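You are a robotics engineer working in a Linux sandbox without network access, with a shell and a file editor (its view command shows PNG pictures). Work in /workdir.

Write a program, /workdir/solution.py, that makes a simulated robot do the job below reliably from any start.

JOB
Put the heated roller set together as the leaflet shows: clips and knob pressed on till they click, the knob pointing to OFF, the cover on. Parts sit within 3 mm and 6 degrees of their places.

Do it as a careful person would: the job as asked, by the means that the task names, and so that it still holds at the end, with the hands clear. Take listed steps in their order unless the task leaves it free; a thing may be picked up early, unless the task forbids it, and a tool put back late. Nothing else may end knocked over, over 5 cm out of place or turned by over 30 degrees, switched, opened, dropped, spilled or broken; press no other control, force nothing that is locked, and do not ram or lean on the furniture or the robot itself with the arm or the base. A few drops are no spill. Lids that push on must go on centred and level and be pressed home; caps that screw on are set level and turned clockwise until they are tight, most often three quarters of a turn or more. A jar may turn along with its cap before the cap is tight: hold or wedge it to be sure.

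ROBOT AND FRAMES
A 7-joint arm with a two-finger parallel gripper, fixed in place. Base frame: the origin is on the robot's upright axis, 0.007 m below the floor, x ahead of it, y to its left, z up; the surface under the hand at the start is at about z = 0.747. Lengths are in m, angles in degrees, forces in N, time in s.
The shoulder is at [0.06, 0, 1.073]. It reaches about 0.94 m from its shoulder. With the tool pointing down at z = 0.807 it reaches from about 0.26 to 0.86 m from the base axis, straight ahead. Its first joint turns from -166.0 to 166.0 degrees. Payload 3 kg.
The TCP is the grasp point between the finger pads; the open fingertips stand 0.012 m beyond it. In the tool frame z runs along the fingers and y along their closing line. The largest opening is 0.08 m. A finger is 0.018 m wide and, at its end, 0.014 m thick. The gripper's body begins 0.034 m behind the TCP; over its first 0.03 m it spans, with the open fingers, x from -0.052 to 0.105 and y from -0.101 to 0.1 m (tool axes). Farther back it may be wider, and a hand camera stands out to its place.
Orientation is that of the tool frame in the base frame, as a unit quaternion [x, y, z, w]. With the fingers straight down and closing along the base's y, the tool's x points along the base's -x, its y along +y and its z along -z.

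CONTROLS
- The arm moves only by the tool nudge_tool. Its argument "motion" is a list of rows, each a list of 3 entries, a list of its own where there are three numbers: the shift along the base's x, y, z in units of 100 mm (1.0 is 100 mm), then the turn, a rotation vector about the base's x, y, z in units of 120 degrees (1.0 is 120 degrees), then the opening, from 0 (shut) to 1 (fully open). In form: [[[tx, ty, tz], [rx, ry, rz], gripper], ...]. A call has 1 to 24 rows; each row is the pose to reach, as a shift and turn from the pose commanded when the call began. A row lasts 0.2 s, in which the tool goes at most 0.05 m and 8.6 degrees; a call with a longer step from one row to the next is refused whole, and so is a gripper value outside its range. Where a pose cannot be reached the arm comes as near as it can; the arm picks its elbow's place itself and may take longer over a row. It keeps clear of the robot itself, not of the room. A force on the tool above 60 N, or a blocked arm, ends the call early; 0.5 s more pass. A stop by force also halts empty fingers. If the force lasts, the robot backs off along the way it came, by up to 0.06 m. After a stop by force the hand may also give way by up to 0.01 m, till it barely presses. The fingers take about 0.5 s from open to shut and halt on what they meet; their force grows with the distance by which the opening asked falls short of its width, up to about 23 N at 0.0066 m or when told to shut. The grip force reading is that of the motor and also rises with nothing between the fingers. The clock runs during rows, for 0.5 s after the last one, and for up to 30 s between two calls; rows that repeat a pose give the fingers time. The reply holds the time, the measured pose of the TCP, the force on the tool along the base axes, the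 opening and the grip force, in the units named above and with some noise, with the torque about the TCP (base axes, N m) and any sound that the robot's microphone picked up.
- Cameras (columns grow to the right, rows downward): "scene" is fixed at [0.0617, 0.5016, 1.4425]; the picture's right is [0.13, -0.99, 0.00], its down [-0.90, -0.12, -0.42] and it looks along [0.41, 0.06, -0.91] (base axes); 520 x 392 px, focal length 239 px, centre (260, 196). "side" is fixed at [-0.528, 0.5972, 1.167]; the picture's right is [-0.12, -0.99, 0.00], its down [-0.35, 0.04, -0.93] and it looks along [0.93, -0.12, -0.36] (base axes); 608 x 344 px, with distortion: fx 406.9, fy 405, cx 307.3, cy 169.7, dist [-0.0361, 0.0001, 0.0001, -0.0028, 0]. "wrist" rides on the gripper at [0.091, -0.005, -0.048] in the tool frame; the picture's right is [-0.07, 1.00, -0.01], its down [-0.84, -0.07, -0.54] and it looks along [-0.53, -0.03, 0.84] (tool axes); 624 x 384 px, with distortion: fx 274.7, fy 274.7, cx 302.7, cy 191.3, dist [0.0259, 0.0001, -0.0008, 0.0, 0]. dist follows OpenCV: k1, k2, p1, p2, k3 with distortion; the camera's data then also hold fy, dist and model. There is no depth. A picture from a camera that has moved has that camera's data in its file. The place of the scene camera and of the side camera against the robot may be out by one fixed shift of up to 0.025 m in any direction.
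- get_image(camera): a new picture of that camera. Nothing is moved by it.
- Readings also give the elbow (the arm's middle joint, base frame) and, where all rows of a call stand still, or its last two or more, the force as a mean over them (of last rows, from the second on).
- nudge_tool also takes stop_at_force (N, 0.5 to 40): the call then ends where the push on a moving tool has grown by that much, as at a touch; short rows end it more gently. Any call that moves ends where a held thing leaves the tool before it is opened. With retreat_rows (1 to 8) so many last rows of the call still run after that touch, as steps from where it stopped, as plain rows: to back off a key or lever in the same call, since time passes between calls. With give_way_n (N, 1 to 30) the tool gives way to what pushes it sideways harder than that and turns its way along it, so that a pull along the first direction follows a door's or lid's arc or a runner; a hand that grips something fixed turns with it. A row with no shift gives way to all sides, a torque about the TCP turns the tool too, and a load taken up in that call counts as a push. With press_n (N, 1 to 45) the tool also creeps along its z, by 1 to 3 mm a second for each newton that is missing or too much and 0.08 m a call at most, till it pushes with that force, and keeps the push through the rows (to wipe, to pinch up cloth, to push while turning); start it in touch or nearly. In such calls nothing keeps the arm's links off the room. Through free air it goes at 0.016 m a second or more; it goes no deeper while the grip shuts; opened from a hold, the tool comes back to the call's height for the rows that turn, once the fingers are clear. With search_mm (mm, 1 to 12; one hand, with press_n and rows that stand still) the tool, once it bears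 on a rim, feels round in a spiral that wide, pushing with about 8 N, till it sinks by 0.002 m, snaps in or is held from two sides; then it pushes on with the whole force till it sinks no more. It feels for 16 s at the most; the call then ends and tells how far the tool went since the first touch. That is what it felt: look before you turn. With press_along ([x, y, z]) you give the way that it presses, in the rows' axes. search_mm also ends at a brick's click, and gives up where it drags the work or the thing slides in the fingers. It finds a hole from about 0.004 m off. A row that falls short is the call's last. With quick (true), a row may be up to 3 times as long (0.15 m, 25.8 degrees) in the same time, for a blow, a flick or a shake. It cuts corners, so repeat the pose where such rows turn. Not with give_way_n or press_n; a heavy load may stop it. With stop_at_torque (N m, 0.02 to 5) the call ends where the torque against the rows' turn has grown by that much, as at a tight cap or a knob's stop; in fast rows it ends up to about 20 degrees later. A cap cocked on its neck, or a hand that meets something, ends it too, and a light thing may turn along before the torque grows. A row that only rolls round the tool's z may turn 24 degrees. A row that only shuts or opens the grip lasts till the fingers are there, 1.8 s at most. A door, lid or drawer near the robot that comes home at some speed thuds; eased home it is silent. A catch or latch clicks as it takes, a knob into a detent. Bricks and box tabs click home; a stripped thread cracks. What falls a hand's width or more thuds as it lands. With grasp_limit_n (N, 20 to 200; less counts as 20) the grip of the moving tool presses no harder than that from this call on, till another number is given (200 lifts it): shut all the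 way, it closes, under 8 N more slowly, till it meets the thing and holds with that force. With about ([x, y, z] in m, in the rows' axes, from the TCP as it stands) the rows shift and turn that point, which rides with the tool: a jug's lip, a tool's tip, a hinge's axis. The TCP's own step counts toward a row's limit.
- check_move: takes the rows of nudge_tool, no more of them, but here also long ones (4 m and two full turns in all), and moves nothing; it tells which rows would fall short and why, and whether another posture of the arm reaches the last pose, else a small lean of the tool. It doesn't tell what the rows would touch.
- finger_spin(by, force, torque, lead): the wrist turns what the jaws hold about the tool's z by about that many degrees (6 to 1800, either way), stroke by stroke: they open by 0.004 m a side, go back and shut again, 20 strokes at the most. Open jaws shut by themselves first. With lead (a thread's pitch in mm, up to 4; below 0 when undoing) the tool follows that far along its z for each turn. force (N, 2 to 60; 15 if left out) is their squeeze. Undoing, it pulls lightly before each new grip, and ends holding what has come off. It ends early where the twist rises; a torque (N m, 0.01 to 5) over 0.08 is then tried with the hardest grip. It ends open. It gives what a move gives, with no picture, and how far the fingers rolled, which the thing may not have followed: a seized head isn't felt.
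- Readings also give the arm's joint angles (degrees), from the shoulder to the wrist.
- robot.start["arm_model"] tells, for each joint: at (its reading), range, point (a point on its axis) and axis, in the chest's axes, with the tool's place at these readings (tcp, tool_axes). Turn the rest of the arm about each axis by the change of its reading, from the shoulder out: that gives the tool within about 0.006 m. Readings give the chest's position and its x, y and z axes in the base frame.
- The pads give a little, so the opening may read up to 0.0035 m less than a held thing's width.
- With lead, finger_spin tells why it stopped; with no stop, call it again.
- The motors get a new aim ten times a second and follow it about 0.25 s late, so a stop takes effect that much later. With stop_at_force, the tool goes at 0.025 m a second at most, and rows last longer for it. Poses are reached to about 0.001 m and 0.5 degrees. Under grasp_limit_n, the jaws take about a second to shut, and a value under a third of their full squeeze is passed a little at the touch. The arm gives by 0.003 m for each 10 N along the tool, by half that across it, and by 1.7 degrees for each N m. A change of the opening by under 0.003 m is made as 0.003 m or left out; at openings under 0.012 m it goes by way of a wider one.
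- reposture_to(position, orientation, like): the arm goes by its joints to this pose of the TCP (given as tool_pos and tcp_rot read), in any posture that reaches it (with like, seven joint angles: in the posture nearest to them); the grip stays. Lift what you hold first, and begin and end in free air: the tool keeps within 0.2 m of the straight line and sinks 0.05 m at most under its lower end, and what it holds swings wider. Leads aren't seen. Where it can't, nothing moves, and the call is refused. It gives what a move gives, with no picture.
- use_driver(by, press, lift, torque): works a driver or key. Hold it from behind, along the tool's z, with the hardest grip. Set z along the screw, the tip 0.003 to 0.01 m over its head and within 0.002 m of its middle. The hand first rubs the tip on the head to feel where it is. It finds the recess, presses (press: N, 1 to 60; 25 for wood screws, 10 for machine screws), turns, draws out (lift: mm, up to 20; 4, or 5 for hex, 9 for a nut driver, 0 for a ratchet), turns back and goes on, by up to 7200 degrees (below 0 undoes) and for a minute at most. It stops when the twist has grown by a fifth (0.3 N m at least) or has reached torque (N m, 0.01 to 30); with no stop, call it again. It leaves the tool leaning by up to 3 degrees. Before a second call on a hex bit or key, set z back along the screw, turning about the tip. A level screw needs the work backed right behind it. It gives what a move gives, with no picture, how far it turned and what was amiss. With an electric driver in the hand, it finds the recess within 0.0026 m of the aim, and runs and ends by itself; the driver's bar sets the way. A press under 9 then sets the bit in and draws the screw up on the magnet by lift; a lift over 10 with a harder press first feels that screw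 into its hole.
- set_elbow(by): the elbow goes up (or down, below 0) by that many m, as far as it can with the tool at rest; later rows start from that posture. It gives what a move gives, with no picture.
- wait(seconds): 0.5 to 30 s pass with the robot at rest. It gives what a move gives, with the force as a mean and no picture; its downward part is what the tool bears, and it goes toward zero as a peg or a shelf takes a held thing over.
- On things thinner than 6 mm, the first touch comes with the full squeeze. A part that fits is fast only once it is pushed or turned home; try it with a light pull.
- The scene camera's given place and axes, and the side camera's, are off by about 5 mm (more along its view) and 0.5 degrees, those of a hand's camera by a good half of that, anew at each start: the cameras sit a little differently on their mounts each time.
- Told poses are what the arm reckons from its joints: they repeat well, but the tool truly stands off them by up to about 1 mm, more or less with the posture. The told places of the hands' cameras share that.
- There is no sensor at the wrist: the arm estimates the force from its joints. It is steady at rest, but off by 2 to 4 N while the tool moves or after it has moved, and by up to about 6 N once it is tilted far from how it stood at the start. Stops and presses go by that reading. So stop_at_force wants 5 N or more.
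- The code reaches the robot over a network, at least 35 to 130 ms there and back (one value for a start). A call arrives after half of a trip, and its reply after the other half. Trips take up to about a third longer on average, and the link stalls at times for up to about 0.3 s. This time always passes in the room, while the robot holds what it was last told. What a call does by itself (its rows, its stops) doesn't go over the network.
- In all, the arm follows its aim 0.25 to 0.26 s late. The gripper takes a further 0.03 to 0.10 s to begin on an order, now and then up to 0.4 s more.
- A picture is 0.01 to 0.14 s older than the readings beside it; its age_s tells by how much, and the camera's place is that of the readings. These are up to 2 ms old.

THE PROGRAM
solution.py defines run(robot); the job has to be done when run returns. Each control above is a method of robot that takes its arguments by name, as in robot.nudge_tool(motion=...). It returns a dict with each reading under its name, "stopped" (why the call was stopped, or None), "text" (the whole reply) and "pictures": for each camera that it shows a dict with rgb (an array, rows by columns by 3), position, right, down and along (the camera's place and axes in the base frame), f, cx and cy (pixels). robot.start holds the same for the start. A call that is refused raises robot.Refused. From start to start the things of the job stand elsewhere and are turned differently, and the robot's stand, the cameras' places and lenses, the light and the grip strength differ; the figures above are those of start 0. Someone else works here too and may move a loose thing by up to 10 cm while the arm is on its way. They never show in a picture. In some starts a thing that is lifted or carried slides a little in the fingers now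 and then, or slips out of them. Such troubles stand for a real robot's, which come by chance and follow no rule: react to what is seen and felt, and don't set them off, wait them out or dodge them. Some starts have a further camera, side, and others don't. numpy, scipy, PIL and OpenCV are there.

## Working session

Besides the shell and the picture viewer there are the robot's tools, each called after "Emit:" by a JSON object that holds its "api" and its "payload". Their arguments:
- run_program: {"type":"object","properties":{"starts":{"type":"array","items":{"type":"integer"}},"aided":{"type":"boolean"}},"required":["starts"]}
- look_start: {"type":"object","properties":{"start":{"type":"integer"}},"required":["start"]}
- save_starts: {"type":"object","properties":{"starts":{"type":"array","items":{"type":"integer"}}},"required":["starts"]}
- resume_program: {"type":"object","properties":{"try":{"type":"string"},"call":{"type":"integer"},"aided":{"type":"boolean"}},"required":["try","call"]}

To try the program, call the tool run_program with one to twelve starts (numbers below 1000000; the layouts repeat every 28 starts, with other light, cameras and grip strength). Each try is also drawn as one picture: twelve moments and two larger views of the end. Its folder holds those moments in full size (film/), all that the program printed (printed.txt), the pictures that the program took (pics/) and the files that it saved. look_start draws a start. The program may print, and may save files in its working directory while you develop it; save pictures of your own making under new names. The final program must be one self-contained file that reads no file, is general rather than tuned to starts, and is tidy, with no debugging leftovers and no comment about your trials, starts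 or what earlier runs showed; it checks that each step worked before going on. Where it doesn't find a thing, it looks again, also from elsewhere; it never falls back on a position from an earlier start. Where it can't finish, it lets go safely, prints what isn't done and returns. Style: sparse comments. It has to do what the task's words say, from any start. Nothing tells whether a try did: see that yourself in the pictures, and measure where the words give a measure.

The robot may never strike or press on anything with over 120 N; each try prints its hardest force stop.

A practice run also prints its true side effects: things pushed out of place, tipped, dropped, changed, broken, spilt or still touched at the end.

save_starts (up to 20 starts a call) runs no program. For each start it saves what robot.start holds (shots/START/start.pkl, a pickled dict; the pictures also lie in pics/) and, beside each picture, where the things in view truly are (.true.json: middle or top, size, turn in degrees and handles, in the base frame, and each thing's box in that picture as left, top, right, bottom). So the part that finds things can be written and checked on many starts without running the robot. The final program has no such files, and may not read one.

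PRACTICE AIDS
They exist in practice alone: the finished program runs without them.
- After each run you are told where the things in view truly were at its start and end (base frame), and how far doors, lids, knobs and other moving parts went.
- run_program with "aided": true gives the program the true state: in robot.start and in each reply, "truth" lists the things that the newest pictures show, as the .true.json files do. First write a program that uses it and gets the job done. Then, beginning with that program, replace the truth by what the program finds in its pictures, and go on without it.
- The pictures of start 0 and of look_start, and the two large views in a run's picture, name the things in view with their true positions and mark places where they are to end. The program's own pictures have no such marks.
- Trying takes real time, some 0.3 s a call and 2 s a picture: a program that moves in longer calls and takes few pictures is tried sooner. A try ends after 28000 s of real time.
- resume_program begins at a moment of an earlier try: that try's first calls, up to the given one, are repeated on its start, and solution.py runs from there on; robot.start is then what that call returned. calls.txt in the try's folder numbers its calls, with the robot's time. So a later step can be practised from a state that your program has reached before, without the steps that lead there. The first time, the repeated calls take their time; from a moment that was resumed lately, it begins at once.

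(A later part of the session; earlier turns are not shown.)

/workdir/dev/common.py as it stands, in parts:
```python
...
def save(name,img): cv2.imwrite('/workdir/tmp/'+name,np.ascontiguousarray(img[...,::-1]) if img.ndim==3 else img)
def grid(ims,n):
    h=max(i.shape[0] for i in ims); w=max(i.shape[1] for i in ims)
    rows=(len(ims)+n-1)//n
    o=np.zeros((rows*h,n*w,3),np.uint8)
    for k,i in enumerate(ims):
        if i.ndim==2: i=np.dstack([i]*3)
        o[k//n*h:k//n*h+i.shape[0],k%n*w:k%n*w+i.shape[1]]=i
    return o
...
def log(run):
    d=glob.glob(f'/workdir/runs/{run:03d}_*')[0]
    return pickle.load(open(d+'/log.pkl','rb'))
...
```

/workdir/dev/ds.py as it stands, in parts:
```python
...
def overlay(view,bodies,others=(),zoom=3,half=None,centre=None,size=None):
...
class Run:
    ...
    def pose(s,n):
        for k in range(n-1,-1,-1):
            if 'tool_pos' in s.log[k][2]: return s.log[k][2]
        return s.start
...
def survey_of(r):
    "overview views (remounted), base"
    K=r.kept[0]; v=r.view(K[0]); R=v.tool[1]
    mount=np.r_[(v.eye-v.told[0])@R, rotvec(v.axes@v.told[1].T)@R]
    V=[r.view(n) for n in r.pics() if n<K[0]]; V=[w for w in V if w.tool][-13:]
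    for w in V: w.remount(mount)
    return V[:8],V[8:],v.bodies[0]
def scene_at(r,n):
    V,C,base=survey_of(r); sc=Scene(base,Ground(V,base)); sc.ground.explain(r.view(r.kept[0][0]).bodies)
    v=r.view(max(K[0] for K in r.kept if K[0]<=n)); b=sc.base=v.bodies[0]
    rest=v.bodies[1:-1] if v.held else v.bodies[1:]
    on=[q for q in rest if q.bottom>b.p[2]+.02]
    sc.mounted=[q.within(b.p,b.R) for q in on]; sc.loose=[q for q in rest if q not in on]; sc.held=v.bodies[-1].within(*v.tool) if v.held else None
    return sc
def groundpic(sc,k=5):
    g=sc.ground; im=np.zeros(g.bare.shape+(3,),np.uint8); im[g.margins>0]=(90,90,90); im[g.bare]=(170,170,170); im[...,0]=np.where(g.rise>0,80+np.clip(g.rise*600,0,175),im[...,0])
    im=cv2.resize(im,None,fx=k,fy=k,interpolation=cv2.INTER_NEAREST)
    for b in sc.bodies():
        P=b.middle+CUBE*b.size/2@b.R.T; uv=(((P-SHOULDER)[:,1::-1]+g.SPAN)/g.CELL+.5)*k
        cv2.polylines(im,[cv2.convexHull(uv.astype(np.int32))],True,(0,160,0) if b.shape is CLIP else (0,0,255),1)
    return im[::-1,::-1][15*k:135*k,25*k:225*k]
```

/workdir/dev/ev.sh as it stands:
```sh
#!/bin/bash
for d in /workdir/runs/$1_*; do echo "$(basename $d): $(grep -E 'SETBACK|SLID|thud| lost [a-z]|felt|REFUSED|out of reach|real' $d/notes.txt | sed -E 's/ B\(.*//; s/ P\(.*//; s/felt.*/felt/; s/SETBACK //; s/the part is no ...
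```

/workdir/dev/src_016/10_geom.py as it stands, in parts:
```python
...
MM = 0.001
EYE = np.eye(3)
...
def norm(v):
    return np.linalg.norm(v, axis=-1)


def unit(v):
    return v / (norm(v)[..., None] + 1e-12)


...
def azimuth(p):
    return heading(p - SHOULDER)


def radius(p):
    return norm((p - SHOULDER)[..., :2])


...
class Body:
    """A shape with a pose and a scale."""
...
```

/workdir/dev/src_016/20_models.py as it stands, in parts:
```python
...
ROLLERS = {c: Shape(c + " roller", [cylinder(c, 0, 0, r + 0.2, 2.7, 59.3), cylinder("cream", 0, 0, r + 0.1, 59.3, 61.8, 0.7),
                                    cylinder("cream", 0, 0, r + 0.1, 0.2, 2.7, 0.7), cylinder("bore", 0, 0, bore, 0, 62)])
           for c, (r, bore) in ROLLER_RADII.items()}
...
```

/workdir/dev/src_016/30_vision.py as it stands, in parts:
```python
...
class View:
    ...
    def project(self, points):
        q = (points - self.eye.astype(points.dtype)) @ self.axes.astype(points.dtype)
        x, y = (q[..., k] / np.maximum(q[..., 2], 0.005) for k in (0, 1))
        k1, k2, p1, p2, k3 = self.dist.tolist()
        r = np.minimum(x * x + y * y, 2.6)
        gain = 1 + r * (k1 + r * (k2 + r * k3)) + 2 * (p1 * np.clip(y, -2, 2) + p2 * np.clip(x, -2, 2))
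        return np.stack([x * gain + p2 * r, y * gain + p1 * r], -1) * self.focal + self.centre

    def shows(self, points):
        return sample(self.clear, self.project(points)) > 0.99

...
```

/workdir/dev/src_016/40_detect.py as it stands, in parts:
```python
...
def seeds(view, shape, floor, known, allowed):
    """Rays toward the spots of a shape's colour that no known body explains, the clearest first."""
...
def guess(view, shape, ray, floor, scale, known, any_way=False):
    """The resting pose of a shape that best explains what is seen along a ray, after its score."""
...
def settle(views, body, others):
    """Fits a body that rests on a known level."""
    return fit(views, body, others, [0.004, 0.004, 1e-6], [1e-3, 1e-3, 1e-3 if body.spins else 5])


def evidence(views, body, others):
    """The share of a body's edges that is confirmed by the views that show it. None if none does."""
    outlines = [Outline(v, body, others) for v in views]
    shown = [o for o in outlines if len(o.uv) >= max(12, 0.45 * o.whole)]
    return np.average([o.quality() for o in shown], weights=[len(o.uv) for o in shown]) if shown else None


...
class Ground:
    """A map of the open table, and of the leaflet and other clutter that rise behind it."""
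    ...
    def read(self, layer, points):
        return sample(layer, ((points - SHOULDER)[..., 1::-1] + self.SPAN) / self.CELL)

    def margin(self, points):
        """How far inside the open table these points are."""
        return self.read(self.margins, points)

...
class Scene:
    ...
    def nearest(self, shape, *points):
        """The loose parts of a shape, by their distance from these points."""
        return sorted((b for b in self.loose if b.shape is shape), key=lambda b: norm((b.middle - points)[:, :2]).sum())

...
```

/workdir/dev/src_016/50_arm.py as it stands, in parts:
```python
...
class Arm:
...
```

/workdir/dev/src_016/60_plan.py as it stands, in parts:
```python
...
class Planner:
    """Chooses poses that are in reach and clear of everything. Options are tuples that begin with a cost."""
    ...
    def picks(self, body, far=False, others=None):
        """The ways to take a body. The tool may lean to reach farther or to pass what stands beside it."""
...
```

Emit:
{"api": "run_program", "payload": {"starts": [31,36,41,45,46,47,49,50,51,53,54,55], "aided": true}}

```text
start 31: the program ran to its end; ended at 639 s after 421 calls; force stops 0; side effects: none; picture: runs/016_start31/film.png
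truly, at the start (base frame, m): plum roller base middle [0.515, 0.482, 0.775], turned -72.0 degrees; pink set roller middle [0.273, 0.518, 0.767], turned -26.0 degrees; blue set roller middle [0.238, 0.654, 0.767], turned 1.0 degrees; pink set roller middle [0.387, 0.685, 0.767], turned -101.0 degrees; pink set roller middle [0.152, 0.543, 0.767], turned 175.0 degrees; yellow set roller middle [0.205, 0.823, 0.767], turned 37.0 degrees; blue set roller middle [0.204, 0.439, 0.767], turned -164.0 degrees; yellow set roller middle [0.296, 0.366, 0.767], turned -40.0 degrees; blue set roller middle [0.281, 0.764, 0.767], turned 73.0 degrees; yellow set roller middle [0.15, 0.781, 0.767], turned -91.0 degrees; clear roller cover middle [0.841, 0.367, 0.786], turned -143.0 degrees; teal claw clip middle [0.638, 0.202, 0.747], turned 123.0 degrees; teal claw clip middle [0.695, 0.118, 0.747], turned -173.0 degrees; teal claw clip middle [0.374, 0.335, 0.747], turned -52.0 degrees; teal claw clip middle [0.537, 0.174, 0.747], turned -23.0 degrees; cream heat knob middle [0.452, 0.261, 0.744], turned -20.0 degrees
truly, at the end (base frame, m): plum roller base middle [0.515, 0.482, 0.775], turned -72.0 degrees; pink set roller middle [0.574, 0.471, 0.804], turned -54.0 degrees; blue set roller middle [0.499, 0.526, 0.804], turned -41.0 degrees; pink set roller middle [0.54, 0.582, 0.804], turned -113.0 degrees; pink set roller middle [0.592, 0.416, 0.804], turned 133.0 degrees; yellow set roller middle [0.513, 0.482, 0.804], turned 71.0 degrees; blue set roller middle [0.557, 0.526, 0.804], turned 168.0 degrees; yellow set roller middle [0.484, 0.571, 0.804], turned 38.0 degrees; blue set roller middle [0.527, 0.437, 0.804], turned 31.0 degrees; yellow set roller middle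 [0.541, 0.393, 0.804], turned -133.0 degrees; clear roller cover middle [0.539, 0.491, 0.816], turned -72.0 degrees; teal claw clip middle [0.448, 0.47, 0.783], turned -73.0 degrees; teal claw clip middle [0.461, 0.428, 0.783], turned -72.0 degrees; teal claw clip middle [0.421, 0.553, 0.783], turned 108.0 degrees; teal claw clip middle [0.435, 0.511, 0.783], turned 107.0 degrees; cream heat knob middle [0.481, 0.372, 0.776], turned -74.0 degrees
The roller set is put together.

start 36: the program ran to its end; ended at 735 s after 470 calls; force stops 0; side effects: none; picture: runs/016_start36/film.png
truly, at the start (base frame, m): plum roller base middle [0.539, 0.467, 0.771], turned -47.0 degrees; pink set roller middle [0.574, 0.654, 0.763], turned 20.0 degrees; blue set roller middle [0.336, 0.627, 0.763], turned 110.0 degrees; pink set roller middle [0.375, 0.326, 0.763], turned 74.0 degrees; pink set roller middle [0.334, 0.713, 0.763], turned 81.0 degrees; yellow set roller middle [0.201, 0.687, 0.763], turned -30.0 degrees; blue set roller middle [0.517, 0.766, 0.763], turned 95.0 degrees; yellow set roller middle [0.184, 0.567, 0.763], turned -120.0 degrees; blue set roller middle [0.32, 0.494, 0.763], turned -167.0 degrees; yellow set roller middle [0.636, 0.556, 0.763], turned 34.0 degrees; clear roller cover middle [0.86, 0.296, 0.781], turned -19.0 degrees; teal claw clip middle [0.626, 0.238, 0.743], turned -161.0 degrees; teal claw clip middle [0.448, 0.36, 0.743], turned -153.0 degrees; teal claw clip middle [0.574, 0.176, 0.743], turned 147.0 degrees; teal claw clip middle [0.429, 0.269, 0.743], turned 144.0 degrees; cream heat knob middle [0.707, 0.228, 0.74], turned -13.0 degrees
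truly, at the end (base frame, m): plum roller base middle [0.538, 0.466, 0.771], turned -46.0 degrees; pink set roller middle [0.518, 0.564, 0.799], turned 64.0 degrees; blue set roller middle [0.505, 0.498, 0.799], turned 93.0 degrees; pink set roller middle [0.635, 0.441, 0.799], turned 73.0 degrees; pink set roller middle [0.596, 0.483, 0.799], turned 79.0 degrees; yellow set roller middle [0.537, 0.465, 0.799], turned -151.0 degrees; blue set roller middle [0.568, 0.432, 0.799], turned 93.0 degrees; yellow set roller middle [0.6, 0.399, 0.799], turned -136.0 degrees; blue set roller middle [0.557, 0.523, 0.799], turned -154.0 degrees; yellow set roller middle [0.474, 0.531, 0.799], turned 3.0 degrees; clear roller cover middle [0.557, 0.485, 0.81], turned 134.0 degrees; teal claw clip middle [0.515, 0.396, 0.778], turned 134.0 degrees; teal claw clip middle [0.426, 0.488, 0.778], turned 133.0 degrees; teal claw clip middle [0.485, 0.427, 0.778], turned 133.0 degrees; teal claw clip middle [0.456, 0.457, 0.778], turned 133.0 degrees; cream heat knob middle [0.556, 0.355, 0.771], turned -49.0 degrees
The roller set is put together.

start 41: the program ran to its end; ended at 670 s after 439 calls; force stops 0; side effects: none; picture: runs/016_start41/film.png
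truly, at the start (base frame, m): plum roller base middle [0.544, 0.295, 0.788], turned 138.0 degrees; pink set roller middle [0.499, 0.502, 0.78], turned -23.0 degrees; blue set roller middle [0.226, 0.663, 0.78], turned -78.0 degrees; pink set roller middle [0.428, 0.646, 0.78], turned 167.0 degrees; pink set roller middle [0.269, 0.397, 0.78], turned -172.0 degrees; yellow set roller middle [0.229, 0.556, 0.78], turned -15.0 degrees; blue set roller middle [0.396, 0.549, 0.78], turned -116.0 degrees; yellow set roller middle [0.458, 0.436, 0.78], turned -45.0 degrees; blue set roller middle [0.29, 0.566, 0.78], turned -176.0 degrees; yellow set roller middle [0.539, 0.554, 0.78], turned -62.0 degrees; clear roller cover middle [0.796, 0.053, 0.799], turned -40.0 degrees; teal claw clip middle [0.58, 0.096, 0.76], turned -140.0 degrees; teal claw clip middle [0.595, -0.052, 0.76], turned 74.0 degrees; teal claw clip middle [0.642, -0.143, 0.76], turned -43.0 degrees; teal claw clip middle [0.464, 0.176, 0.76], turned -82.0 degrees; cream heat knob middle [0.357, 0.279, 0.758], turned -179.0 degrees
truly, at the end (base frame, m): plum roller base middle [0.544, 0.295, 0.788], turned 138.0 degrees; pink set roller middle [0.572, 0.199, 0.816], turned -50.0 degrees; blue set roller middle [0.53, 0.238, 0.816], turned -163.0 degrees; pink set roller middle [0.445, 0.313, 0.816], turned -174.0 degrees; pink set roller middle [0.488, 0.275, 0.816], turned 162.0 degrees; yellow set roller middle [0.478, 0.357, 0.816], turned -12.0 degrees; blue set roller middle [0.579, 0.266, 0.816], turned -143.0 degrees; yellow set roller middle [0.614, 0.236, 0.816], turned -102.0 degrees; blue set roller middle [0.511, 0.328, 0.816], turned 172.0 degrees; yellow set roller middle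 [0.545, 0.296, 0.816], turned -148.0 degrees; clear roller cover middle [0.528, 0.276, 0.828], turned -41.0 degrees; teal claw clip middle [0.626, 0.311, 0.796], turned 138.0 degrees; teal claw clip middle [0.594, 0.339, 0.796], turned 139.0 degrees; teal claw clip middle [0.562, 0.368, 0.796], turned -41.0 degrees; teal claw clip middle [0.658, 0.282, 0.796], turned -41.0 degrees; cream heat knob middle [0.517, 0.406, 0.789], turned 140.0 degrees
The roller set is put together.

start 45: the program ran to its end; ended at 749 s after 495 calls; force stops 1, the hardest at 60 N; side effects: none; picture: runs/016_start45/film.png
truly, at the start (base frame, m): plum roller base middle [0.353, 0.527, 0.779], turned 73.0 degrees; pink set roller middle [0.079, 0.608, 0.771], turned -33.0 degrees; blue set roller middle [0.024, 0.748, 0.771], turned -123.0 degrees; pink set roller middle [0.277, 0.334, 0.771], turned 83.0 degrees; pink set roller middle [0.21, 0.339, 0.771], turned 160.0 degrees; yellow set roller middle [0.123, 0.683, 0.771], turned 15.0 degrees; blue set roller middle [0.203, 0.629, 0.771], turned -105.0 degrees; yellow set roller middle [0.136, 0.374, 0.771], turned 110.0 degrees; blue set roller middle [0.223, 0.711, 0.771], turned 92.0 degrees; yellow set roller middle [0.182, 0.41, 0.771], turned 115.0 degrees; clear roller cover middle [0.706, 0.363, 0.789], turned -123.0 degrees; teal claw clip middle [0.528, 0.51, 0.752], turned -20.0 degrees; teal claw clip middle [0.612, 0.507, 0.752], turned -85.0 degrees; teal claw clip middle [0.666, 0.091, 0.752], turned 79.0 degrees; teal claw clip middle [0.469, 0.489, 0.752], turned -93.0 degrees; cream heat knob middle [0.485, 0.4, 0.749], turned -48.0 degrees
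truly, at the end (base frame, m): plum roller base middle [0.353, 0.527, 0.779], turned 73.0 degrees; pink set roller middle [0.312, 0.568, 0.806], turned -49.0 degrees; blue set roller middle [0.341, 0.484, 0.806], turned 130.0 degrees; pink set roller middle [0.327, 0.62, 0.806], turned 127.0 degrees; pink set roller middle [0.281, 0.462, 0.806], turned 162.0 degrees; yellow set roller middle [0.354, 0.526, 0.806], turned 13.0 degrees; blue set roller middle [0.368, 0.569, 0.806], turned -77.0 degrees; yellow set roller middle [0.33, 0.441, 0.806], turned 124.0 degrees; blue set roller middle [0.296, 0.516, 0.806], turned -49.0 degrees; yellow set roller middle [0.38, 0.612, 0.806], turned 54.0 degrees; clear roller cover middle [0.33, 0.535, 0.818], turned -107.0 degrees; teal claw clip middle [0.413, 0.501, 0.786], turned 74.0 degrees; teal claw clip middle [0.401, 0.461, 0.786], turned 74.0 degrees; teal claw clip middle [0.389, 0.421, 0.786], turned 74.0 degrees; teal claw clip middle [0.424, 0.542, 0.786], turned 73.0 degrees; cream heat knob middle [0.439, 0.597, 0.78], turned 73.0 degrees
The roller set is put together.

start 46: the program ran to its end; ended at 660 s after 437 calls; force stops 0; side effects: none; picture: runs/016_start46/film.png
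truly, at the start (base frame, m): plum roller base middle [0.421, 0.498, 0.771], turned -8.0 degrees; pink set roller middle [0.338, 0.736, 0.763], turned -178.0 degrees; blue set roller middle [0.236, 0.622, 0.763], turned 156.0 degrees; pink set roller middle [0.099, 0.557, 0.763], turned 79.0 degrees; pink set roller middle [0.193, 0.703, 0.763], turned -157.0 degrees; yellow set roller middle [0.197, 0.529, 0.763], turned 17.0 degrees; blue set roller middle [0.076, 0.449, 0.763], turned -112.0 degrees; yellow set roller middle [0.021, 0.485, 0.763], turned -142.0 degrees; blue set roller middle [-0.055, 0.57, 0.763], turned 116.0 degrees; yellow set roller middle [0.067, 0.641, 0.763], turned -94.0 degrees; clear roller cover middle [0.736, 0.293, 0.782], turned 148.0 degrees; teal claw clip middle [0.476, 0.136, 0.742], turned 5.0 degrees; teal claw clip middle [0.564, 0.169, 0.742], turned 163.0 degrees; teal claw clip middle [0.67, 0.085, 0.742], turned 25.0 degrees; teal claw clip middle [0.503, 0.27, 0.742], turned 55.0 degrees; cream heat knob middle [0.299, 0.344, 0.74], turned 122.0 degrees
truly, at the end (base frame, m): plum roller base middle [0.421, 0.499, 0.771], turned -8.0 degrees; pink set roller middle [0.514, 0.54, 0.8], turned 159.0 degrees; blue set roller middle [0.401, 0.555, 0.8], turned 103.0 degrees; pink set roller middle [0.344, 0.564, 0.8], turned 56.0 degrees; pink set roller middle [0.457, 0.548, 0.8], turned 136.0 degrees; yellow set roller middle [0.513, 0.483, 0.8], turned 53.0 degrees; blue set roller middle [0.467, 0.49, 0.8], turned -135.0 degrees; yellow set roller middle [0.328, 0.51, 0.8], turned 135.0 degrees; blue set roller middle [0.374, 0.504, 0.8], turned 77.0 degrees; yellow set roller middle [0.421, 0.497, 0.8], turned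 -176.0 degrees; clear roller cover middle [0.425, 0.524, 0.812], turned 172.0 degrees; teal claw clip middle [0.36, 0.439, 0.779], turned -8.0 degrees; teal claw clip middle [0.404, 0.433, 0.779], turned 172.0 degrees; teal claw clip middle [0.317, 0.445, 0.779], turned -8.0 degrees; teal claw clip middle [0.447, 0.427, 0.779], turned -8.0 degrees; cream heat knob middle [0.506, 0.42, 0.772], turned -8.0 degrees
The roller set is put together.

start 47: the program ran to its end; ended at 639 s after 434 calls; force stops 0; side effects: none; picture: runs/016_start47/film.png
truly, at the start (base frame, m): plum roller base middle [0.406, 0.52, 0.778], turned -50.0 degrees; pink set roller middle [-0.01, 0.815, 0.77], turned 77.0 degrees; blue set roller middle [0.023, 0.549, 0.77], turned 86.0 degrees; pink set roller middle [0.203, 0.547, 0.77], turned -94.0 degrees; pink set roller middle [0.193, 0.431, 0.77], turned -32.0 degrees; yellow set roller middle [0.161, 0.617, 0.77], turned 154.0 degrees; blue set roller middle [0.415, 0.302, 0.77], turned 13.0 degrees; yellow set roller middle [0.219, 0.714, 0.77], turned -133.0 degrees; blue set roller middle [0.174, 0.838, 0.77], turned 66.0 degrees; yellow set roller middle [0.028, 0.713, 0.77], turned -159.0 degrees; clear roller cover middle [0.699, 0.244, 0.788], turned 84.0 degrees; teal claw clip middle [0.606, 0.522, 0.749], turned 14.0 degrees; teal claw clip middle [0.533, 0.147, 0.749], turned -116.0 degrees; teal claw clip middle [0.339, 0.326, 0.749], turned -73.0 degrees; teal claw clip middle [0.425, 0.224, 0.749], turned -49.0 degrees; cream heat knob middle [0.301, 0.694, 0.747], turned -68.0 degrees
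truly, at the end (base frame, m): plum roller base middle [0.406, 0.52, 0.778], turned -50.0 degrees; pink set roller middle [0.501, 0.489, 0.806], turned 71.0 degrees; blue set roller middle [0.434, 0.484, 0.806], turned 6.0 degrees; pink set roller middle [0.391, 0.62, 0.806], turned -99.0 degrees; pink set roller middle [0.465, 0.532, 0.806], turned -52.0 degrees; yellow set roller middle [0.346, 0.59, 0.806], turned 130.0 degrees; blue set roller middle [0.429, 0.576, 0.806], turned 38.0 degrees; yellow set roller middle [0.404, 0.519, 0.806], turned -78.0 degrees; blue set roller middle [0.375, 0.554, 0.806], turned 61.0 degrees; yellow set roller middle [0.463, 0.448, 0.806], turned 165.0 degrees; clear roller cover middle [0.425, 0.536, 0.818], turned 130.0 degrees; teal claw clip middle [0.322, 0.517, 0.785], turned -51.0 degrees; teal claw clip middle [0.377, 0.45, 0.785], turned -51.0 degrees; teal claw clip middle [0.294, 0.55, 0.785], turned 129.0 degrees; teal claw clip middle [0.35, 0.484, 0.785], turned 130.0 degrees; cream heat knob middle [0.416, 0.407, 0.779], turned -52.0 degrees
The roller set is put together.

start 49: the program ran to its end; ended at 655 s after 426 calls; force stops 0; side effects: none; picture: runs/016_start49/film.png
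truly, at the start (base frame, m): plum roller base middle [0.657, 0.275, 0.781], turned -77.0 degrees; pink set roller middle [0.433, 0.373, 0.773], turned 165.0 degrees; blue set roller middle [0.342, 0.474, 0.773], turned 142.0 degrees; pink set roller middle [0.505, 0.482, 0.773], turned 165.0 degrees; pink set roller middle [0.585, 0.555, 0.773], turned -50.0 degrees; yellow set roller middle [0.47, 0.202, 0.773], turned 100.0 degrees; blue set roller middle [0.67, 0.477, 0.773], turned 125.0 degrees; yellow set roller middle [0.603, 0.046, 0.773], turned -22.0 degrees; blue set roller middle [0.361, 0.433, 0.773], turned -97.0 degrees; yellow set roller middle [0.61, 0.466, 0.773], turned -24.0 degrees; clear roller cover middle [0.835, 0.041, 0.791], turned 4.0 degrees; teal claw clip middle [0.824, 0.304, 0.753], turned -149.0 degrees; teal claw clip middle [0.492, 0.132, 0.753], turned -82.0 degrees; teal claw clip middle [0.652, -0.118, 0.753], turned -46.0 degrees; teal claw clip middle [0.665, -0.026, 0.753], turned -152.0 degrees; cream heat knob middle [0.54, 0.13, 0.75], turned -14.0 degrees
truly, at the end (base frame, m): plum roller base middle [0.657, 0.275, 0.781], turned -77.0 degrees; pink set roller middle [0.69, 0.368, 0.808], turned 148.0 degrees; blue set roller middle [0.666, 0.231, 0.808], turned 81.0 degrees; pink set roller middle [0.714, 0.26, 0.808], turned 148.0 degrees; pink set roller middle [0.727, 0.205, 0.808], turned -45.0 degrees; yellow set roller middle [0.655, 0.275, 0.808], turned 8.0 degrees; blue set roller middle [0.702, 0.314, 0.808], turned 123.0 degrees; yellow set roller middle [0.675, 0.187, 0.808], turned 6.0 degrees; blue set roller middle [0.646, 0.319, 0.808], turned -128.0 degrees; yellow set roller middle [0.635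, 0.363, 0.808], turned -116.0 degrees; clear roller cover middle [0.681, 0.282, 0.82], turned 103.0 degrees; teal claw clip middle [0.583, 0.309, 0.788], turned 103.0 degrees; teal claw clip middle [0.573, 0.351, 0.788], turned 103.0 degrees; teal claw clip middle [0.602, 0.227, 0.788], turned 103.0 degrees; teal claw clip middle [0.592, 0.268, 0.788], turned 103.0 degrees; cream heat knob middle [0.616, 0.171, 0.781], turned -78.0 degrees
The roller set is put together.

start 50: the program ran to its end; ended at 691 s after 462 calls; force stops 0; side effects: none; picture: runs/016_start50/film.png
truly, at the start (base frame, m): plum roller base middle [0.555, 0.396, 0.771], turned 79.0 degrees; pink set roller middle [0.019, 0.634, 0.764], turned 48.0 degrees; blue set roller middle [0.198, 0.653, 0.764], turned 10.0 degrees; pink set roller middle [0.454, 0.616, 0.764], turned -119.0 degrees; pink set roller middle [0.196, 0.844, 0.764], turned 53.0 degrees; yellow set roller middle [0.238, 0.726, 0.764], turned 78.0 degrees; blue set roller middle [0.209, 0.518, 0.764], turned 74.0 degrees; yellow set roller middle [0.27, 0.359, 0.764], turned 27.0 degrees; blue set roller middle [0.107, 0.541, 0.764], turned 137.0 degrees; yellow set roller middle [0.449, 0.197, 0.764], turned 106.0 degrees; clear roller cover middle [0.811, 0.199, 0.781], turned -100.0 degrees; teal claw clip middle [0.323, 0.307, 0.744], turned 19.0 degrees; teal claw clip middle [0.367, 0.204, 0.744], turned -113.0 degrees; teal claw clip middle [0.616, 0.09, 0.744], turned -146.0 degrees; teal claw clip middle [0.706, 0.015, 0.744], turned 65.0 degrees; cream heat knob middle [0.52, 0.129, 0.742], turned -54.0 degrees
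truly, at the end (base frame, m): plum roller base middle [0.555, 0.396, 0.771], turned 79.0 degrees; pink set roller middle [0.489, 0.326, 0.798], turned -9.0 degrees; blue set roller middle [0.548, 0.353, 0.798], turned -46.0 degrees; pink set roller middle [0.521, 0.485, 0.798], turned -131.0 degrees; pink set roller middle [0.511, 0.432, 0.798], turned 26.0 degrees; yellow set roller middle [0.54, 0.309, 0.798], turned 112.0 degrees; blue set roller middle [0.566, 0.438, 0.798], turned 124.0 degrees; yellow set roller middle [0.557, 0.395, 0.798], turned 61.0 degrees; blue set roller middle [0.5, 0.379, 0.798], turned 141.0 degrees; yellow set roller middle [0.574, 0.482, 0.798], turned 95.0 degrees; clear roller cover middle [0.531, 0.401, 0.809], turned -101.0 degrees; teal claw clip middle [0.608, 0.336, 0.779], turned 78.0 degrees; teal claw clip middle [0.624, 0.416, 0.779], turned 79.0 degrees; teal claw clip middle [0.616, 0.376, 0.779], turned 78.0 degrees; teal claw clip middle [0.6, 0.296, 0.779], turned -101.0 degrees; cream heat knob middle [0.633, 0.472, 0.772], turned 78.0 degrees
The roller set is put together.

start 51: the program ran to its end; ended at 710 s after 459 calls; force stops 0; side effects: none; picture: runs/016_start51/film.png
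truly, at the start (base frame, m): plum roller base middle [0.775, 0.153, 0.767], turned -70.0 degrees; pink set roller middle [0.591, 0.183, 0.759], turned 52.0 degrees; blue set roller middle [0.631, 0.426, 0.759], turned -90.0 degrees; pink set roller middle [0.566, 0.291, 0.759], turned 42.0 degrees; pink set roller middle [0.667, 0.337, 0.759], turned 20.0 degrees; yellow set roller middle [0.71, 0.588, 0.759], turned 72.0 degrees; blue set roller middle [0.775, 0.375, 0.759], turned -155.0 degrees; yellow set roller middle [0.578, 0.49, 0.759], turned -137.0 degrees; blue set roller middle [0.542, 0.11, 0.759], turned -48.0 degrees; yellow set roller middle [0.452, 0.394, 0.759], turned 43.0 degrees; clear roller cover middle [0.875, -0.156, 0.777], turned 93.0 degrees; teal claw clip middle [0.519, 0.157, 0.74], turned -90.0 degrees; teal claw clip middle [0.77, -0.227, 0.74], turned -113.0 degrees; teal claw clip middle [0.636, -0.325, 0.74], turned 32.0 degrees; teal claw clip middle [0.59, -0.265, 0.74], turned -92.0 degrees; cream heat knob middle [0.701, -0.081, 0.738], turned 5.0 degrees
truly, at the end (base frame, m): plum roller base middle [0.775, 0.153, 0.767], turned -70.0 degrees; pink set roller middle [0.85, 0.094, 0.794], turned 27.0 degrees; blue set roller middle [0.759, 0.193, 0.794], turned -100.0 degrees; pink set roller middle [0.795, 0.246, 0.794], turned 32.0 degrees; pink set roller middle [0.832, 0.145, 0.794], turned 40.0 degrees; yellow set roller middle [0.745, 0.234, 0.794], turned 18.0 degrees; blue set roller middle [0.813, 0.195, 0.794], turned -120.0 degrees; yellow set roller middle [0.803, 0.069, 0.794], turned -131.0 degrees; blue set roller middle [0.788, 0.111, 0.794], turned -58.0 degrees; yellow set roller middle [0.773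, 0.152, 0.794], turned -56.0 degrees; clear roller cover middle [0.799, 0.162, 0.805], turned 110.0 degrees; teal claw clip middle [0.727, 0.1, 0.774], turned 109.0 degrees; teal claw clip middle [0.713, 0.139, 0.774], turned -70.0 degrees; teal claw clip middle [0.686, 0.216, 0.774], turned -70.0 degrees; teal claw clip middle [0.699, 0.177, 0.774], turned -71.0 degrees; cream heat knob middle [0.747, 0.048, 0.767], turned -71.0 degrees
The roller set is put together.

start 53: the program ran to its end; ended at 348 s after 228 calls; force stops 0; side effects: none; picture: runs/016_start53/film.png
truly, at the start (base frame, m): plum roller base middle [0.46, 0.358, 0.778], turned -165.0 degrees; pink set roller middle [0.14, 0.588, 0.769], turned 6.0 degrees; blue set roller middle [0.081, 0.695, 0.769], turned -49.0 degrees; pink set roller middle [0.202, 0.672, 0.769], turned -37.0 degrees; pink set roller middle [0.134, 0.701, 0.769], turned 146.0 degrees; yellow set roller middle [0.18, 0.504, 0.769], turned 146.0 degrees; blue set roller middle [0.298, 0.834, 0.769], turned 155.0 degrees; yellow set roller middle [0.259, 0.803, 0.769], turned -4.0 degrees; blue set roller middle [0.238, 0.574, 0.769], turned 102.0 degrees; yellow set roller middle [0.218, 0.399, 0.769], turned 40.0 degrees; clear roller cover middle [0.789, 0.325, 0.788], turned 71.0 degrees; teal claw clip middle [0.32, 0.494, 0.749], turned 33.0 degrees; teal claw clip middle [0.632, 0.083, 0.749], turned -18.0 degrees; teal claw clip middle [0.511, 0.15, 0.749], turned -177.0 degrees; teal claw clip middle [0.673, -0.025, 0.749], turned -114.0 degrees; cream heat knob middle [0.625, 0.162, 0.747], turned 78.0 degrees
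truly, at the end (base frame, m): plum roller base middle [0.46, 0.358, 0.778], turned -165.0 degrees; pink set roller middle [0.556, 0.33, 0.805], turned -39.0 degrees; blue set roller middle [0.415, 0.349, 0.805], turned -79.0 degrees; pink set roller middle [0.446, 0.3, 0.805], turned -82.0 degrees; pink set roller middle [0.391, 0.286, 0.805], turned 72.0 degrees; yellow set roller middle [0.548, 0.384, 0.805], turned 116.0 degrees; blue set roller middle [0.501, 0.314, 0.805], turned 155.0 degrees; yellow set roller middle [0.459, 0.361, 0.805], turned -48.0 degrees; blue set roller middle [0.504, 0.372, 0.805], turned 28.0 degrees; yellow set roller middle [0.218, 0.399, 0.769], turned 40.0 degrees; clear roller cover middle [0.789, 0.325, 0.788], turned 71.0 degrees; teal claw clip middle [0.32, 0.494, 0.749], turned 33.0 degrees; teal claw clip middle [0.632, 0.083, 0.749], turned -18.0 degrees; teal claw clip middle [0.511, 0.15, 0.749], turned -177.0 degrees; teal claw clip middle [0.673, -0.025, 0.749], turned -114.0 degrees; cream heat knob middle [0.625, 0.162, 0.747], turned 78.0 degrees
Stopped because the yellow roller could not be put on: there is no safe way to take it. Not put on: 1 x yellow roller, 4 x clip, 1 x knob, 1 x cover.

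start 54: the program ran to its end; ended at 691 s after 454 calls; force stops 0; side effects: none; picture: runs/016_start54/film.png
truly, at the start (base frame, m): plum roller base middle [0.483, 0.354, 0.767], turned -46.0 degrees; pink set roller middle [0.32, 0.318, 0.76], turned 46.0 degrees; blue set roller middle [0.197, 0.514, 0.76], turned -108.0 degrees; pink set roller middle [0.08, 0.552, 0.76], turned -150.0 degrees; pink set roller middle [0.254, 0.457, 0.76], turned -71.0 degrees; yellow set roller middle [0.349, 0.212, 0.76], turned -125.0 degrees; blue set roller middle [0.236, 0.275, 0.76], turned -142.0 degrees; yellow set roller middle [0.31, 0.561, 0.76], turned 64.0 degrees; blue set roller middle [0.373, 0.752, 0.76], turned -112.0 degrees; yellow set roller middle [0.295, 0.265, 0.76], turned 168.0 degrees; clear roller cover middle [0.756, 0.034, 0.777], turned -106.0 degrees; teal claw clip middle [0.442, 0.158, 0.74], turned -25.0 degrees; teal claw clip middle [0.469, 0.002, 0.74], turned -92.0 degrees; teal claw clip middle [0.641, 0.184, 0.74], turned 111.0 degrees; teal claw clip middle [0.376, 0.256, 0.74], turned 113.0 degrees; cream heat knob middle [0.485, 0.106, 0.738], turned -58.0 degrees
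truly, at the end (base frame, m): plum roller base middle [0.483, 0.353, 0.767], turned -46.0 degrees; pink set roller middle [0.576, 0.33, 0.794], turned 15.0 degrees; blue set roller middle [0.512, 0.321, 0.794], turned -154.0 degrees; pink set roller middle [0.462, 0.447, 0.794], turned 179.0 degrees; pink set roller middle [0.538, 0.369, 0.794], turned -73.0 degrees; yellow set roller middle [0.543, 0.289, 0.794], turned -96.0 degrees; blue set roller middle [0.501, 0.408, 0.794], turned -99.0 degrees; yellow set roller middle [0.482, 0.352, 0.794], turned -41.0 degrees; blue set roller middle [0.451, 0.383, 0.794], turned -127.0 degrees; yellow set roller middle [0.421, 0.415, 0.794], turned 92.0 degrees; clear roller cover middle [0.501, 0.37, 0.805], turned -46.0 degrees; teal claw clip middle [0.375, 0.373, 0.775], turned 134.0 degrees; teal claw clip middle [0.404, 0.344, 0.775], turned 134.0 degrees; teal claw clip middle [0.432, 0.314, 0.775], turned 135.0 degrees; teal claw clip middle [0.461, 0.285, 0.775], turned 135.0 degrees; cream heat knob middle [0.502, 0.246, 0.768], turned -48.0 degrees
The roller set is put together.

start 55: the program ran to its end; ended at 924 s after 578 calls; force stops 1, the hardest at 60 N; side effects: none; picture: runs/016_start55/film.png
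truly, at the start (base frame, m): plum roller base middle [0.552, 0.338, 0.78], turned -42.0 degrees; pink set roller middle [0.262, 0.66, 0.772], turned -72.0 degrees; blue set roller middle [0.324, 0.475, 0.772], turned -58.0 degrees; pink set roller middle [0.396, 0.218, 0.772], turned 162.0 degrees; pink set roller middle [0.583, 0.544, 0.772], turned -54.0 degrees; yellow set roller middle [0.396, 0.406, 0.772], turned -11.0 degrees; blue set roller middle [0.449, 0.672, 0.772], turned -167.0 degrees; yellow set roller middle [0.64, 0.463, 0.772], turned -123.0 degrees; blue set roller middle [0.462, 0.516, 0.772], turned -125.0 degrees; yellow set roller middle [0.377, 0.65, 0.772], turned 80.0 degrees; clear roller cover middle [0.76, 0.052, 0.79], turned 20.0 degrees; teal claw clip middle [0.33, 0.315, 0.752], turned 65.0 degrees; teal claw clip middle [0.655, 0.182, 0.752], turned 45.0 degrees; teal claw clip middle [0.465, 0.167, 0.752], turned 94.0 degrees; teal claw clip middle [0.757, -0.177, 0.752], turned 177.0 degrees; cream heat knob middle [0.561, 0.13, 0.75], turned -20.0 degrees
truly, at the end (base frame, m): plum roller base middle [0.538, 0.336, 0.78], turned -48.0 degrees; pink set roller middle [0.521, 0.432, 0.807], turned -105.0 degrees; blue set roller middle [0.567, 0.302, 0.807], turned -91.0 degrees; pink set roller middle [0.632, 0.309, 0.807], turned 145.0 degrees; pink set roller middle [0.595, 0.35, 0.807], turned -26.0 degrees; yellow set roller middle [0.537, 0.335, 0.807], turned -102.0 degrees; blue set roller middle [0.507, 0.368, 0.807], turned 160.0 degrees; yellow set roller middle [0.597, 0.268, 0.807], turned 133.0 degrees; blue set roller middle [0.558, 0.391, 0.807], turned -112.0 degrees; yellow set roller middle [0.477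, 0.401, 0.807], turned 96.0 degrees; clear roller cover middle [0.556, 0.353, 0.819], turned 132.0 degrees; teal claw clip middle [0.457, 0.329, 0.787], turned -47.0 degrees; teal claw clip middle [0.485, 0.298, 0.787], turned -49.0 degrees; teal claw clip middle [0.513, 0.267, 0.787], turned 133.0 degrees; teal claw clip middle [0.428, 0.36, 0.787], turned -48.0 degrees; cream heat knob middle [0.553, 0.225, 0.78], turned -48.0 degrees
The roller set is put together.
```

```bash
cd /workdir/dev; cp -r src src_016; sed -i "s/|lost|/| lost [a-z]|/" ev.sh; ./ev.sh 016 14; echo; tail -n +40 ../runs/016_start53/notes.txt | sed -n '/plan yellow/,$p' | grep -v held | cut -c1-150 | sed -n '6,16p'; echo; grep -B6 -A3 'HEARD snap' ../runs/016_start45/notes.txt | grep press | tail -12;  grep -n 'halt' ../runs/016_start45/notes.txt ../runs/016_start55/notes.txt | grep -v 'as was asked\|held thing' | cut -c1-220
```

```text
016_start31: 90 SLID;304 clip moved;421 real 987 cpu 93;
016_start36: 205 HEARD thud;206 clip DROP;304 clip the part could not be gripped;308 lost clip 0.09 0;308 clip moved;403 SLID;470 real 1096 cpu 130;
016_start41: 439 real 1049 cpu 105;
016_start45: 103 HEARD thud;104 blue roller DROP;138 blue roller moved;354 clip moved;472 cover DROP;495 real 1097 cpu 130;
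016_start46: 437 real 982 cpu 100;
016_start47: 434 real 1022 cpu 107;
016_start49: 426 real 950 cpu 101;
016_start50: 88 blue roller DROP;376 clip moved;462 real 1020 cpu 99;
016_start51: 204 clip DROP;229 HEARD thud;230 clip DROP;459 real 1021 cpu 101;
016_start53: 189 yellow roller there is no safe way to take it;191 yellow roller there is no safe way to take it;193 yellow roller there is no safe way to take it;195 yellow roller there is no safe way to take it;197 yellow roller there is no safe way to take it;199 yellow roller there is no safe way to take it;201 yellow roller there is no safe way to take it;203 yellow roller there is no safe way to take it;205 yellow roller there is no safe way to take it;207 yellow roller there is no safe way to take it;209 yellow roller there is no safe way to take it;211 yellow roller there is no safe way to take it;213 yellow roller there is no safe way to take it;215 yellow roller there is no safe way to take it;
016_start54: 418 felt;454 real 952 cpu 107;
016_start55: 173 HEARD thud;174 yellow roller DROP;186 SLID;198 yellow roller DROP;227 clip DROP;237 clip the part could not be gripped;241 lost clip 0.09 0;241 clip moved;267 SLID;326 SLID;338 HEARD thud;339 clip DROP;485 SLID;515 felt;

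176 gripped -1.1 [-0.2 -0.1 0.1] [0.8 -0.8 1.1]
183 lowered [-0.1 0.1 -0.7] [-0.7 -1.2 1.1]
187 seated 1.48 [2.1 -0.2 -0.0] 1.17e-10 0.856
189 SETBACK yellow roller there is no safe way to take it
191 SETBACK yellow roller there is no safe way to take it
193 SETBACK yellow roller there is no safe way to take it
195 SETBACK yellow roller there is no safe way to take it
197 SETBACK yellow roller there is no safe way to take it
199 SETBACK yellow roller there is no safe way to take it
201 SETBACK yellow roller there is no safe way to take it
203 SETBACK yellow roller there is no safe way to take it

276 press 15.1 [-1.9 -2.0 11.2] 1
331 press 16.1 [-0.7 -0.4 7.9] 0
332 press 15 [-3.2 -3.5 14.4] 1
379 press 15 [-2.0 -2.3 10.0] 0
380 press 14.8 [-4.3 -5.5 19.2] 0
428 press 15 [-1.3 -2.1 11.7] 1
456 press 1.4 [-1.3 -3.2 7.7] 0
457 press 1.3 [-2.6 -5.0 15.3] 0
458 press 1.2 [-1.0 -5.0 21.3] 0
459 press 0.3 [-2.3 -4.2 26.6] 1
```

```bash
cd /workdir/dev; cat > t.py <<'EOF'
from ds import *
for name in ('016_start45','016_start55'):
    r=Run(name)
    for k,(c,a,o) in enumerate(r.log):
        s=o.get('stopped')
        if s and 'as was asked' not in s and 'held thing' not in s: print(name,k+1,c,{x:y for x,y in a.items() if x!='motion'},len(a['motion']),s[:200],o['force'])
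r=Run('016_start53'); sc=scene_at(r,187); pl=Planner(sc)
b=sc.nearest(ROLLERS['yellow'],sc.base.p)[0]; print(b.middle,b.tilt,radius(b.p),azimuth(b.p),len(pl.picks(b)))
V,C,base=survey_of(r)
v=min(V,key=lambda v:norm(v.project(b.middle)-v.centre))
save('a.png',grid([groundpic(sc,4),overlay(v,[b],zoom=1.28)[::-1,::-1]],1))
EOF
python t.py; grep found ../runs/016_start53/notes.txt | cut -c1-100
```

```text
016_start45 195 nudge_tool {} 2 stopped in row 2: the force on the tool passed its limit at 60 N (the readings are from after the stop); the commanded pose is now the measured one [0.7, -1.9, 0.9]
016_start55 306 nudge_tool {} 2 stopped in row 1: the force on the tool passed its limit at 60 N (the readings are from after the stop); the commanded pose is now the measured one [0.4, 0.8, -1.1]
016_start55 515 nudge_tool {'press_n': 8, 'search_mm': 4} 2 stopped in row 2: it sank and bears again, or is held from two sides; the commanded pose is now the measured one [-1.3, 1.1, -1.7]
016_start55 523 nudge_tool {'press_n': 8, 'search_mm': 4} 2 stopped in row 2: it sank and bears again, or is held from two sides; the commanded pose is now the measured one [-0.9, 0.9, -1.9]
016_start55 531 nudge_tool {'press_n': 8, 'search_mm': 4} 2 stopped in row 2: it sank and bears again, or is held from two sides; the commanded pose is now the measured one [-2.8, 4.6, -3.8]
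016_start55 566 nudge_tool {'press_n': 8, 'search_mm': 4} 2 stopped in row 2: it sank and bears again, or is held from two sides; the commanded pose is now the measured one [-0.9, 0.1, 1.3]
[0.842 0.602 0.752] 90.00000031042656 0.9934368760103452 35.89186337494758 0
28 found cover 2.56 B(0.7891 0.3244 0.7882 t0 y71)
28 found clip 2.63 B(0.5106 0.1495 0.7496 t90 y-177)
28 found clip 2.53 B(0.6313 0.0820 0.7496 t90 y-18)
28 found clip 2.53 B(0.3203 0.4938 0.7496 t90 y32)
28 found clip 2.47 B(0.6729 -0.0257 0.7496 t90 y-115)
28 found pink roller 2.6 B(0.2019 0.6715 0.7695 t0 y0)
28 found pink roller 2.57 B(0.1399 0.5875 0.7695 t0 y0)
28 found pink roller 2.55 B(0.1342 0.7012 0.7695 t0 y0)
28 found blue roller 2.63 B(0.2389 0.5738 0.7695 t0 y0)
28 found blue roller 2.63 B(0.0814 0.6942 0.7695 t0 y0)
28 found blue roller 2.52 B(0.2987 0.8339 0.7695 t0 y-0)
28 found yellow roller 2.07 B(0.2596 0.8025 0.7695 t0 y-0)
28 found yellow roller 1.85 B(0.1799 0.5040 0.7695 t0 y-0)
28 found knob 2.31 B(0.6254 0.1607 0.7471 t0 y75)
48 found yellow roller 2.1 B(0.8417 0.6019 0.7516 t90 y50)
```

View /workdir/tmp/a.png

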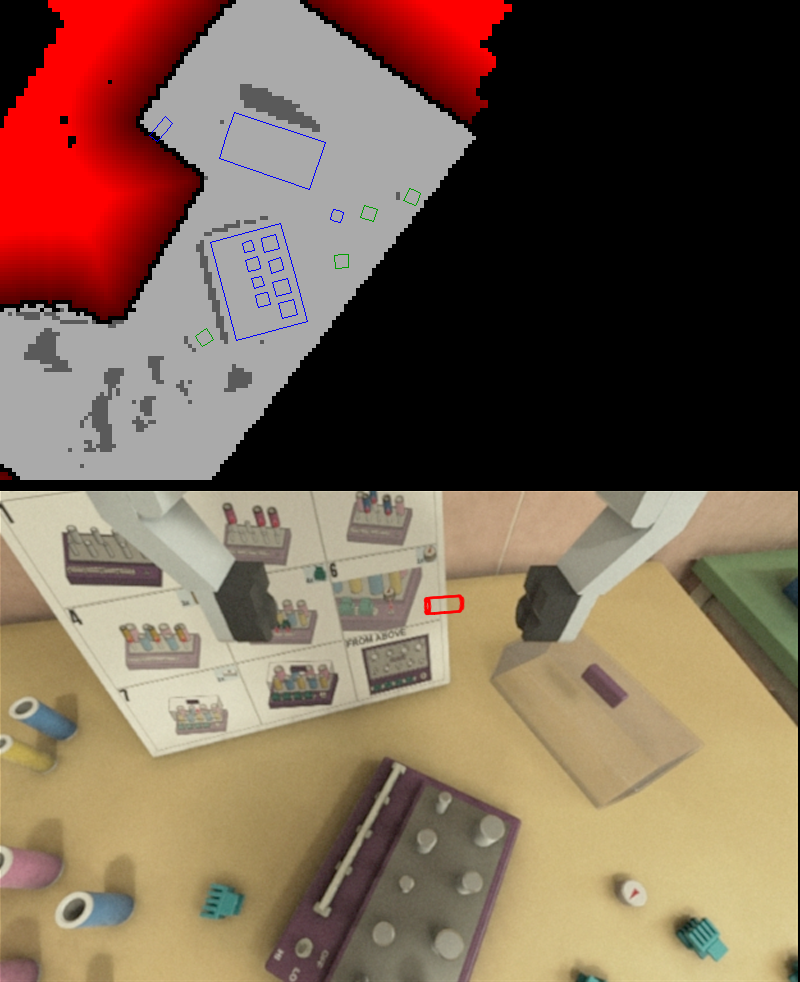

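```bash
cd /workdir/dev; cat > t.py <<'EOF'
from ds import *
r=Run('016_start53'); V,C,base=survey_of(r); g=Ground(V,base); S=ROLLERS['yellow']
b=Body(S,[.218,.399,base.p[2]],EYE,base.scale); ims=[]; print('margin',g.margin(b.p))
for v in V:
    if not v.shows(b.middle): continue
    rays=seeds(v,S,g.height,[base],lambda p:g.margin(p)>-.03)
    d=[round(norm(np.cross(q,b.middle-v.eye))/MM) for q in rays]
    sc,f=guess(v,S,unit(b.middle-v.eye),g.height,base.scale,[base]); f=settle([v],f,[base])
    print(d,round(sc,2),round(norm(f.p-b.p)/MM),evidence(V,f,[base]))
    ims.append(overlay(v,[],zoom=1.1)[::-1,::-1])
save('a.png',grid(ims[:2],2))
EOF
python t.py; awk '$1>=180 && $1<=205' ../runs/016_start45/notes.txt | cut -c1-170;  awk '$1>=298 && $1<=312' ../runs/016_start55/notes.txt | cut -c1-170; cat > t2.py <<'EOF'
from ds import *
import sys
r=Run(sys.argv[1])
for n in range(int(sys.argv[2]),int(sys.argv[3])+1):
    c,k,o=r.log[n-1]
    if c!='nudge_tool': print(n,c); continue
    a=Arm.__new__(Arm); a.clicks=0; a.read(o); print(n,len(k['motion']),'open %.1f'%(k['motion'][-1][2]*80),'r%.2f z%.1f tw%.0f p%.0f'%(radius(a.p),(a.p[2]-r.kept[0][3][0][1][2])/MM,a.pose.twist,a.pose.pitch),'gap',a.gap,a.force,str(a.stopped)[17:60])
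EOF
python t2.py 016_start45 192 197; python t2.py 016_start55 303 308
```

```text
margin 0.09202908
[220, 151, 136, 178, 82] 0.72 1 0.8857142857142857
[209, 197, 268, 158, 238] 0.66 1 0.8938775510204081
181 held [0.1 0.4 -1.2] -1.2 [0.1 0.4 -1.2] -1.2 [0.51, 0.82, 0.82] 0.8
183 held [-0.0 0.2 -1.1] -1.2 [-0.0 0.2 -1.1] -1.2 [0.68, 0.85, 0.85] 0.7
185 lowered [0.4 -0.3 -0.2] [0.0 -1.0 -1.0]
189 seated 1.51 [-0.9 0.5 0.0] 5.06e-10 0.852
190 plan yellow roller B(0.1223 0.6842 0.7716 t0 y-0) P(r0.69 az85 z0.795 tw20 p0) 16 0 3 P(r0.60 az61 z0.831 tw43 p-0) None
195 gripped -1 [-0.5 -0.2 0.9] [0.7 -1.9 0.9]
198 held [1.0 0.5 -1.4] 0.2 [-1.1 0.5 1.9] 2.7 [0.44, 0.73, 0.65] 1
200 held [0.5 0.9 -1.0] 0.1 [-5.1 -0.1 8.0] 6.7 [0.28, 0.71, 0.56] 1.1
202 lowered [0.8 0.3 0.7] [0.3 2.8 2.6]
299 seated 1.58 [-0.3 -0.4 -0.0] 2 0.93
300 plan clip B(0.6548 0.1817 0.7502 t90 y45) P(r0.62 az17 z0.754 tw-61 p0) 16 0 4 P(r0.56 az80 z0.754 tw120 p0) 0
306 gripped 0.3 [-0.6 -0.3 -0.1] [0.4 0.8 -1.1]
311 held [1.0 -0.0 -0.7] 0.2 [0.9 -0.0 -0.6] 0.2 [1.0, 1.0, 1.0] 0.1
192 get_image
193 3 open 40.1 r0.69 z88.0 tw20 p-0 gap 0.0399 [-0.1  1.1  0.8] 
194 8 open 40.1 r0.69 z52.3 tw20 p0 gap 0.0399 [-0.4  0.7  0.6] 
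195 2 open 0.0 r0.69 z53.7 tw20 p0 gap 0.0231 [ 0.7 -1.9  0.9]  the force on the tool passed its limit at 
196 6 open 0.0 r0.69 z172.0 tw20 p0 gap 0.0231 [-1.   1.8  0.9] 
197 12 open 0.0 r0.60 z171.5 tw42 p-0 gap 0.0231 [-0.9  0.3 -0.2] 
303 get_image
304 5 open 47.4 r0.62 z49.6 tw-61 p-0 gap 0.0479 [-0.7 -0.1 -0.4] 
305 8 open 47.4 r0.62 z13.7 tw-61 p0 gap 0.0479 [ 0.1  0.6 -0.5] 
306 2 open 0.0 r0.62 z13.9 tw-61 p0 gap 0.0317 [ 0.4  0.8 -1.1]  the force on the tool passed its limit at 
307 check_move
308 6 open 0.0 r0.62 z132.5 tw-61 p1 gap 0.0317 [-0.9  0.5 -1.7] 
```

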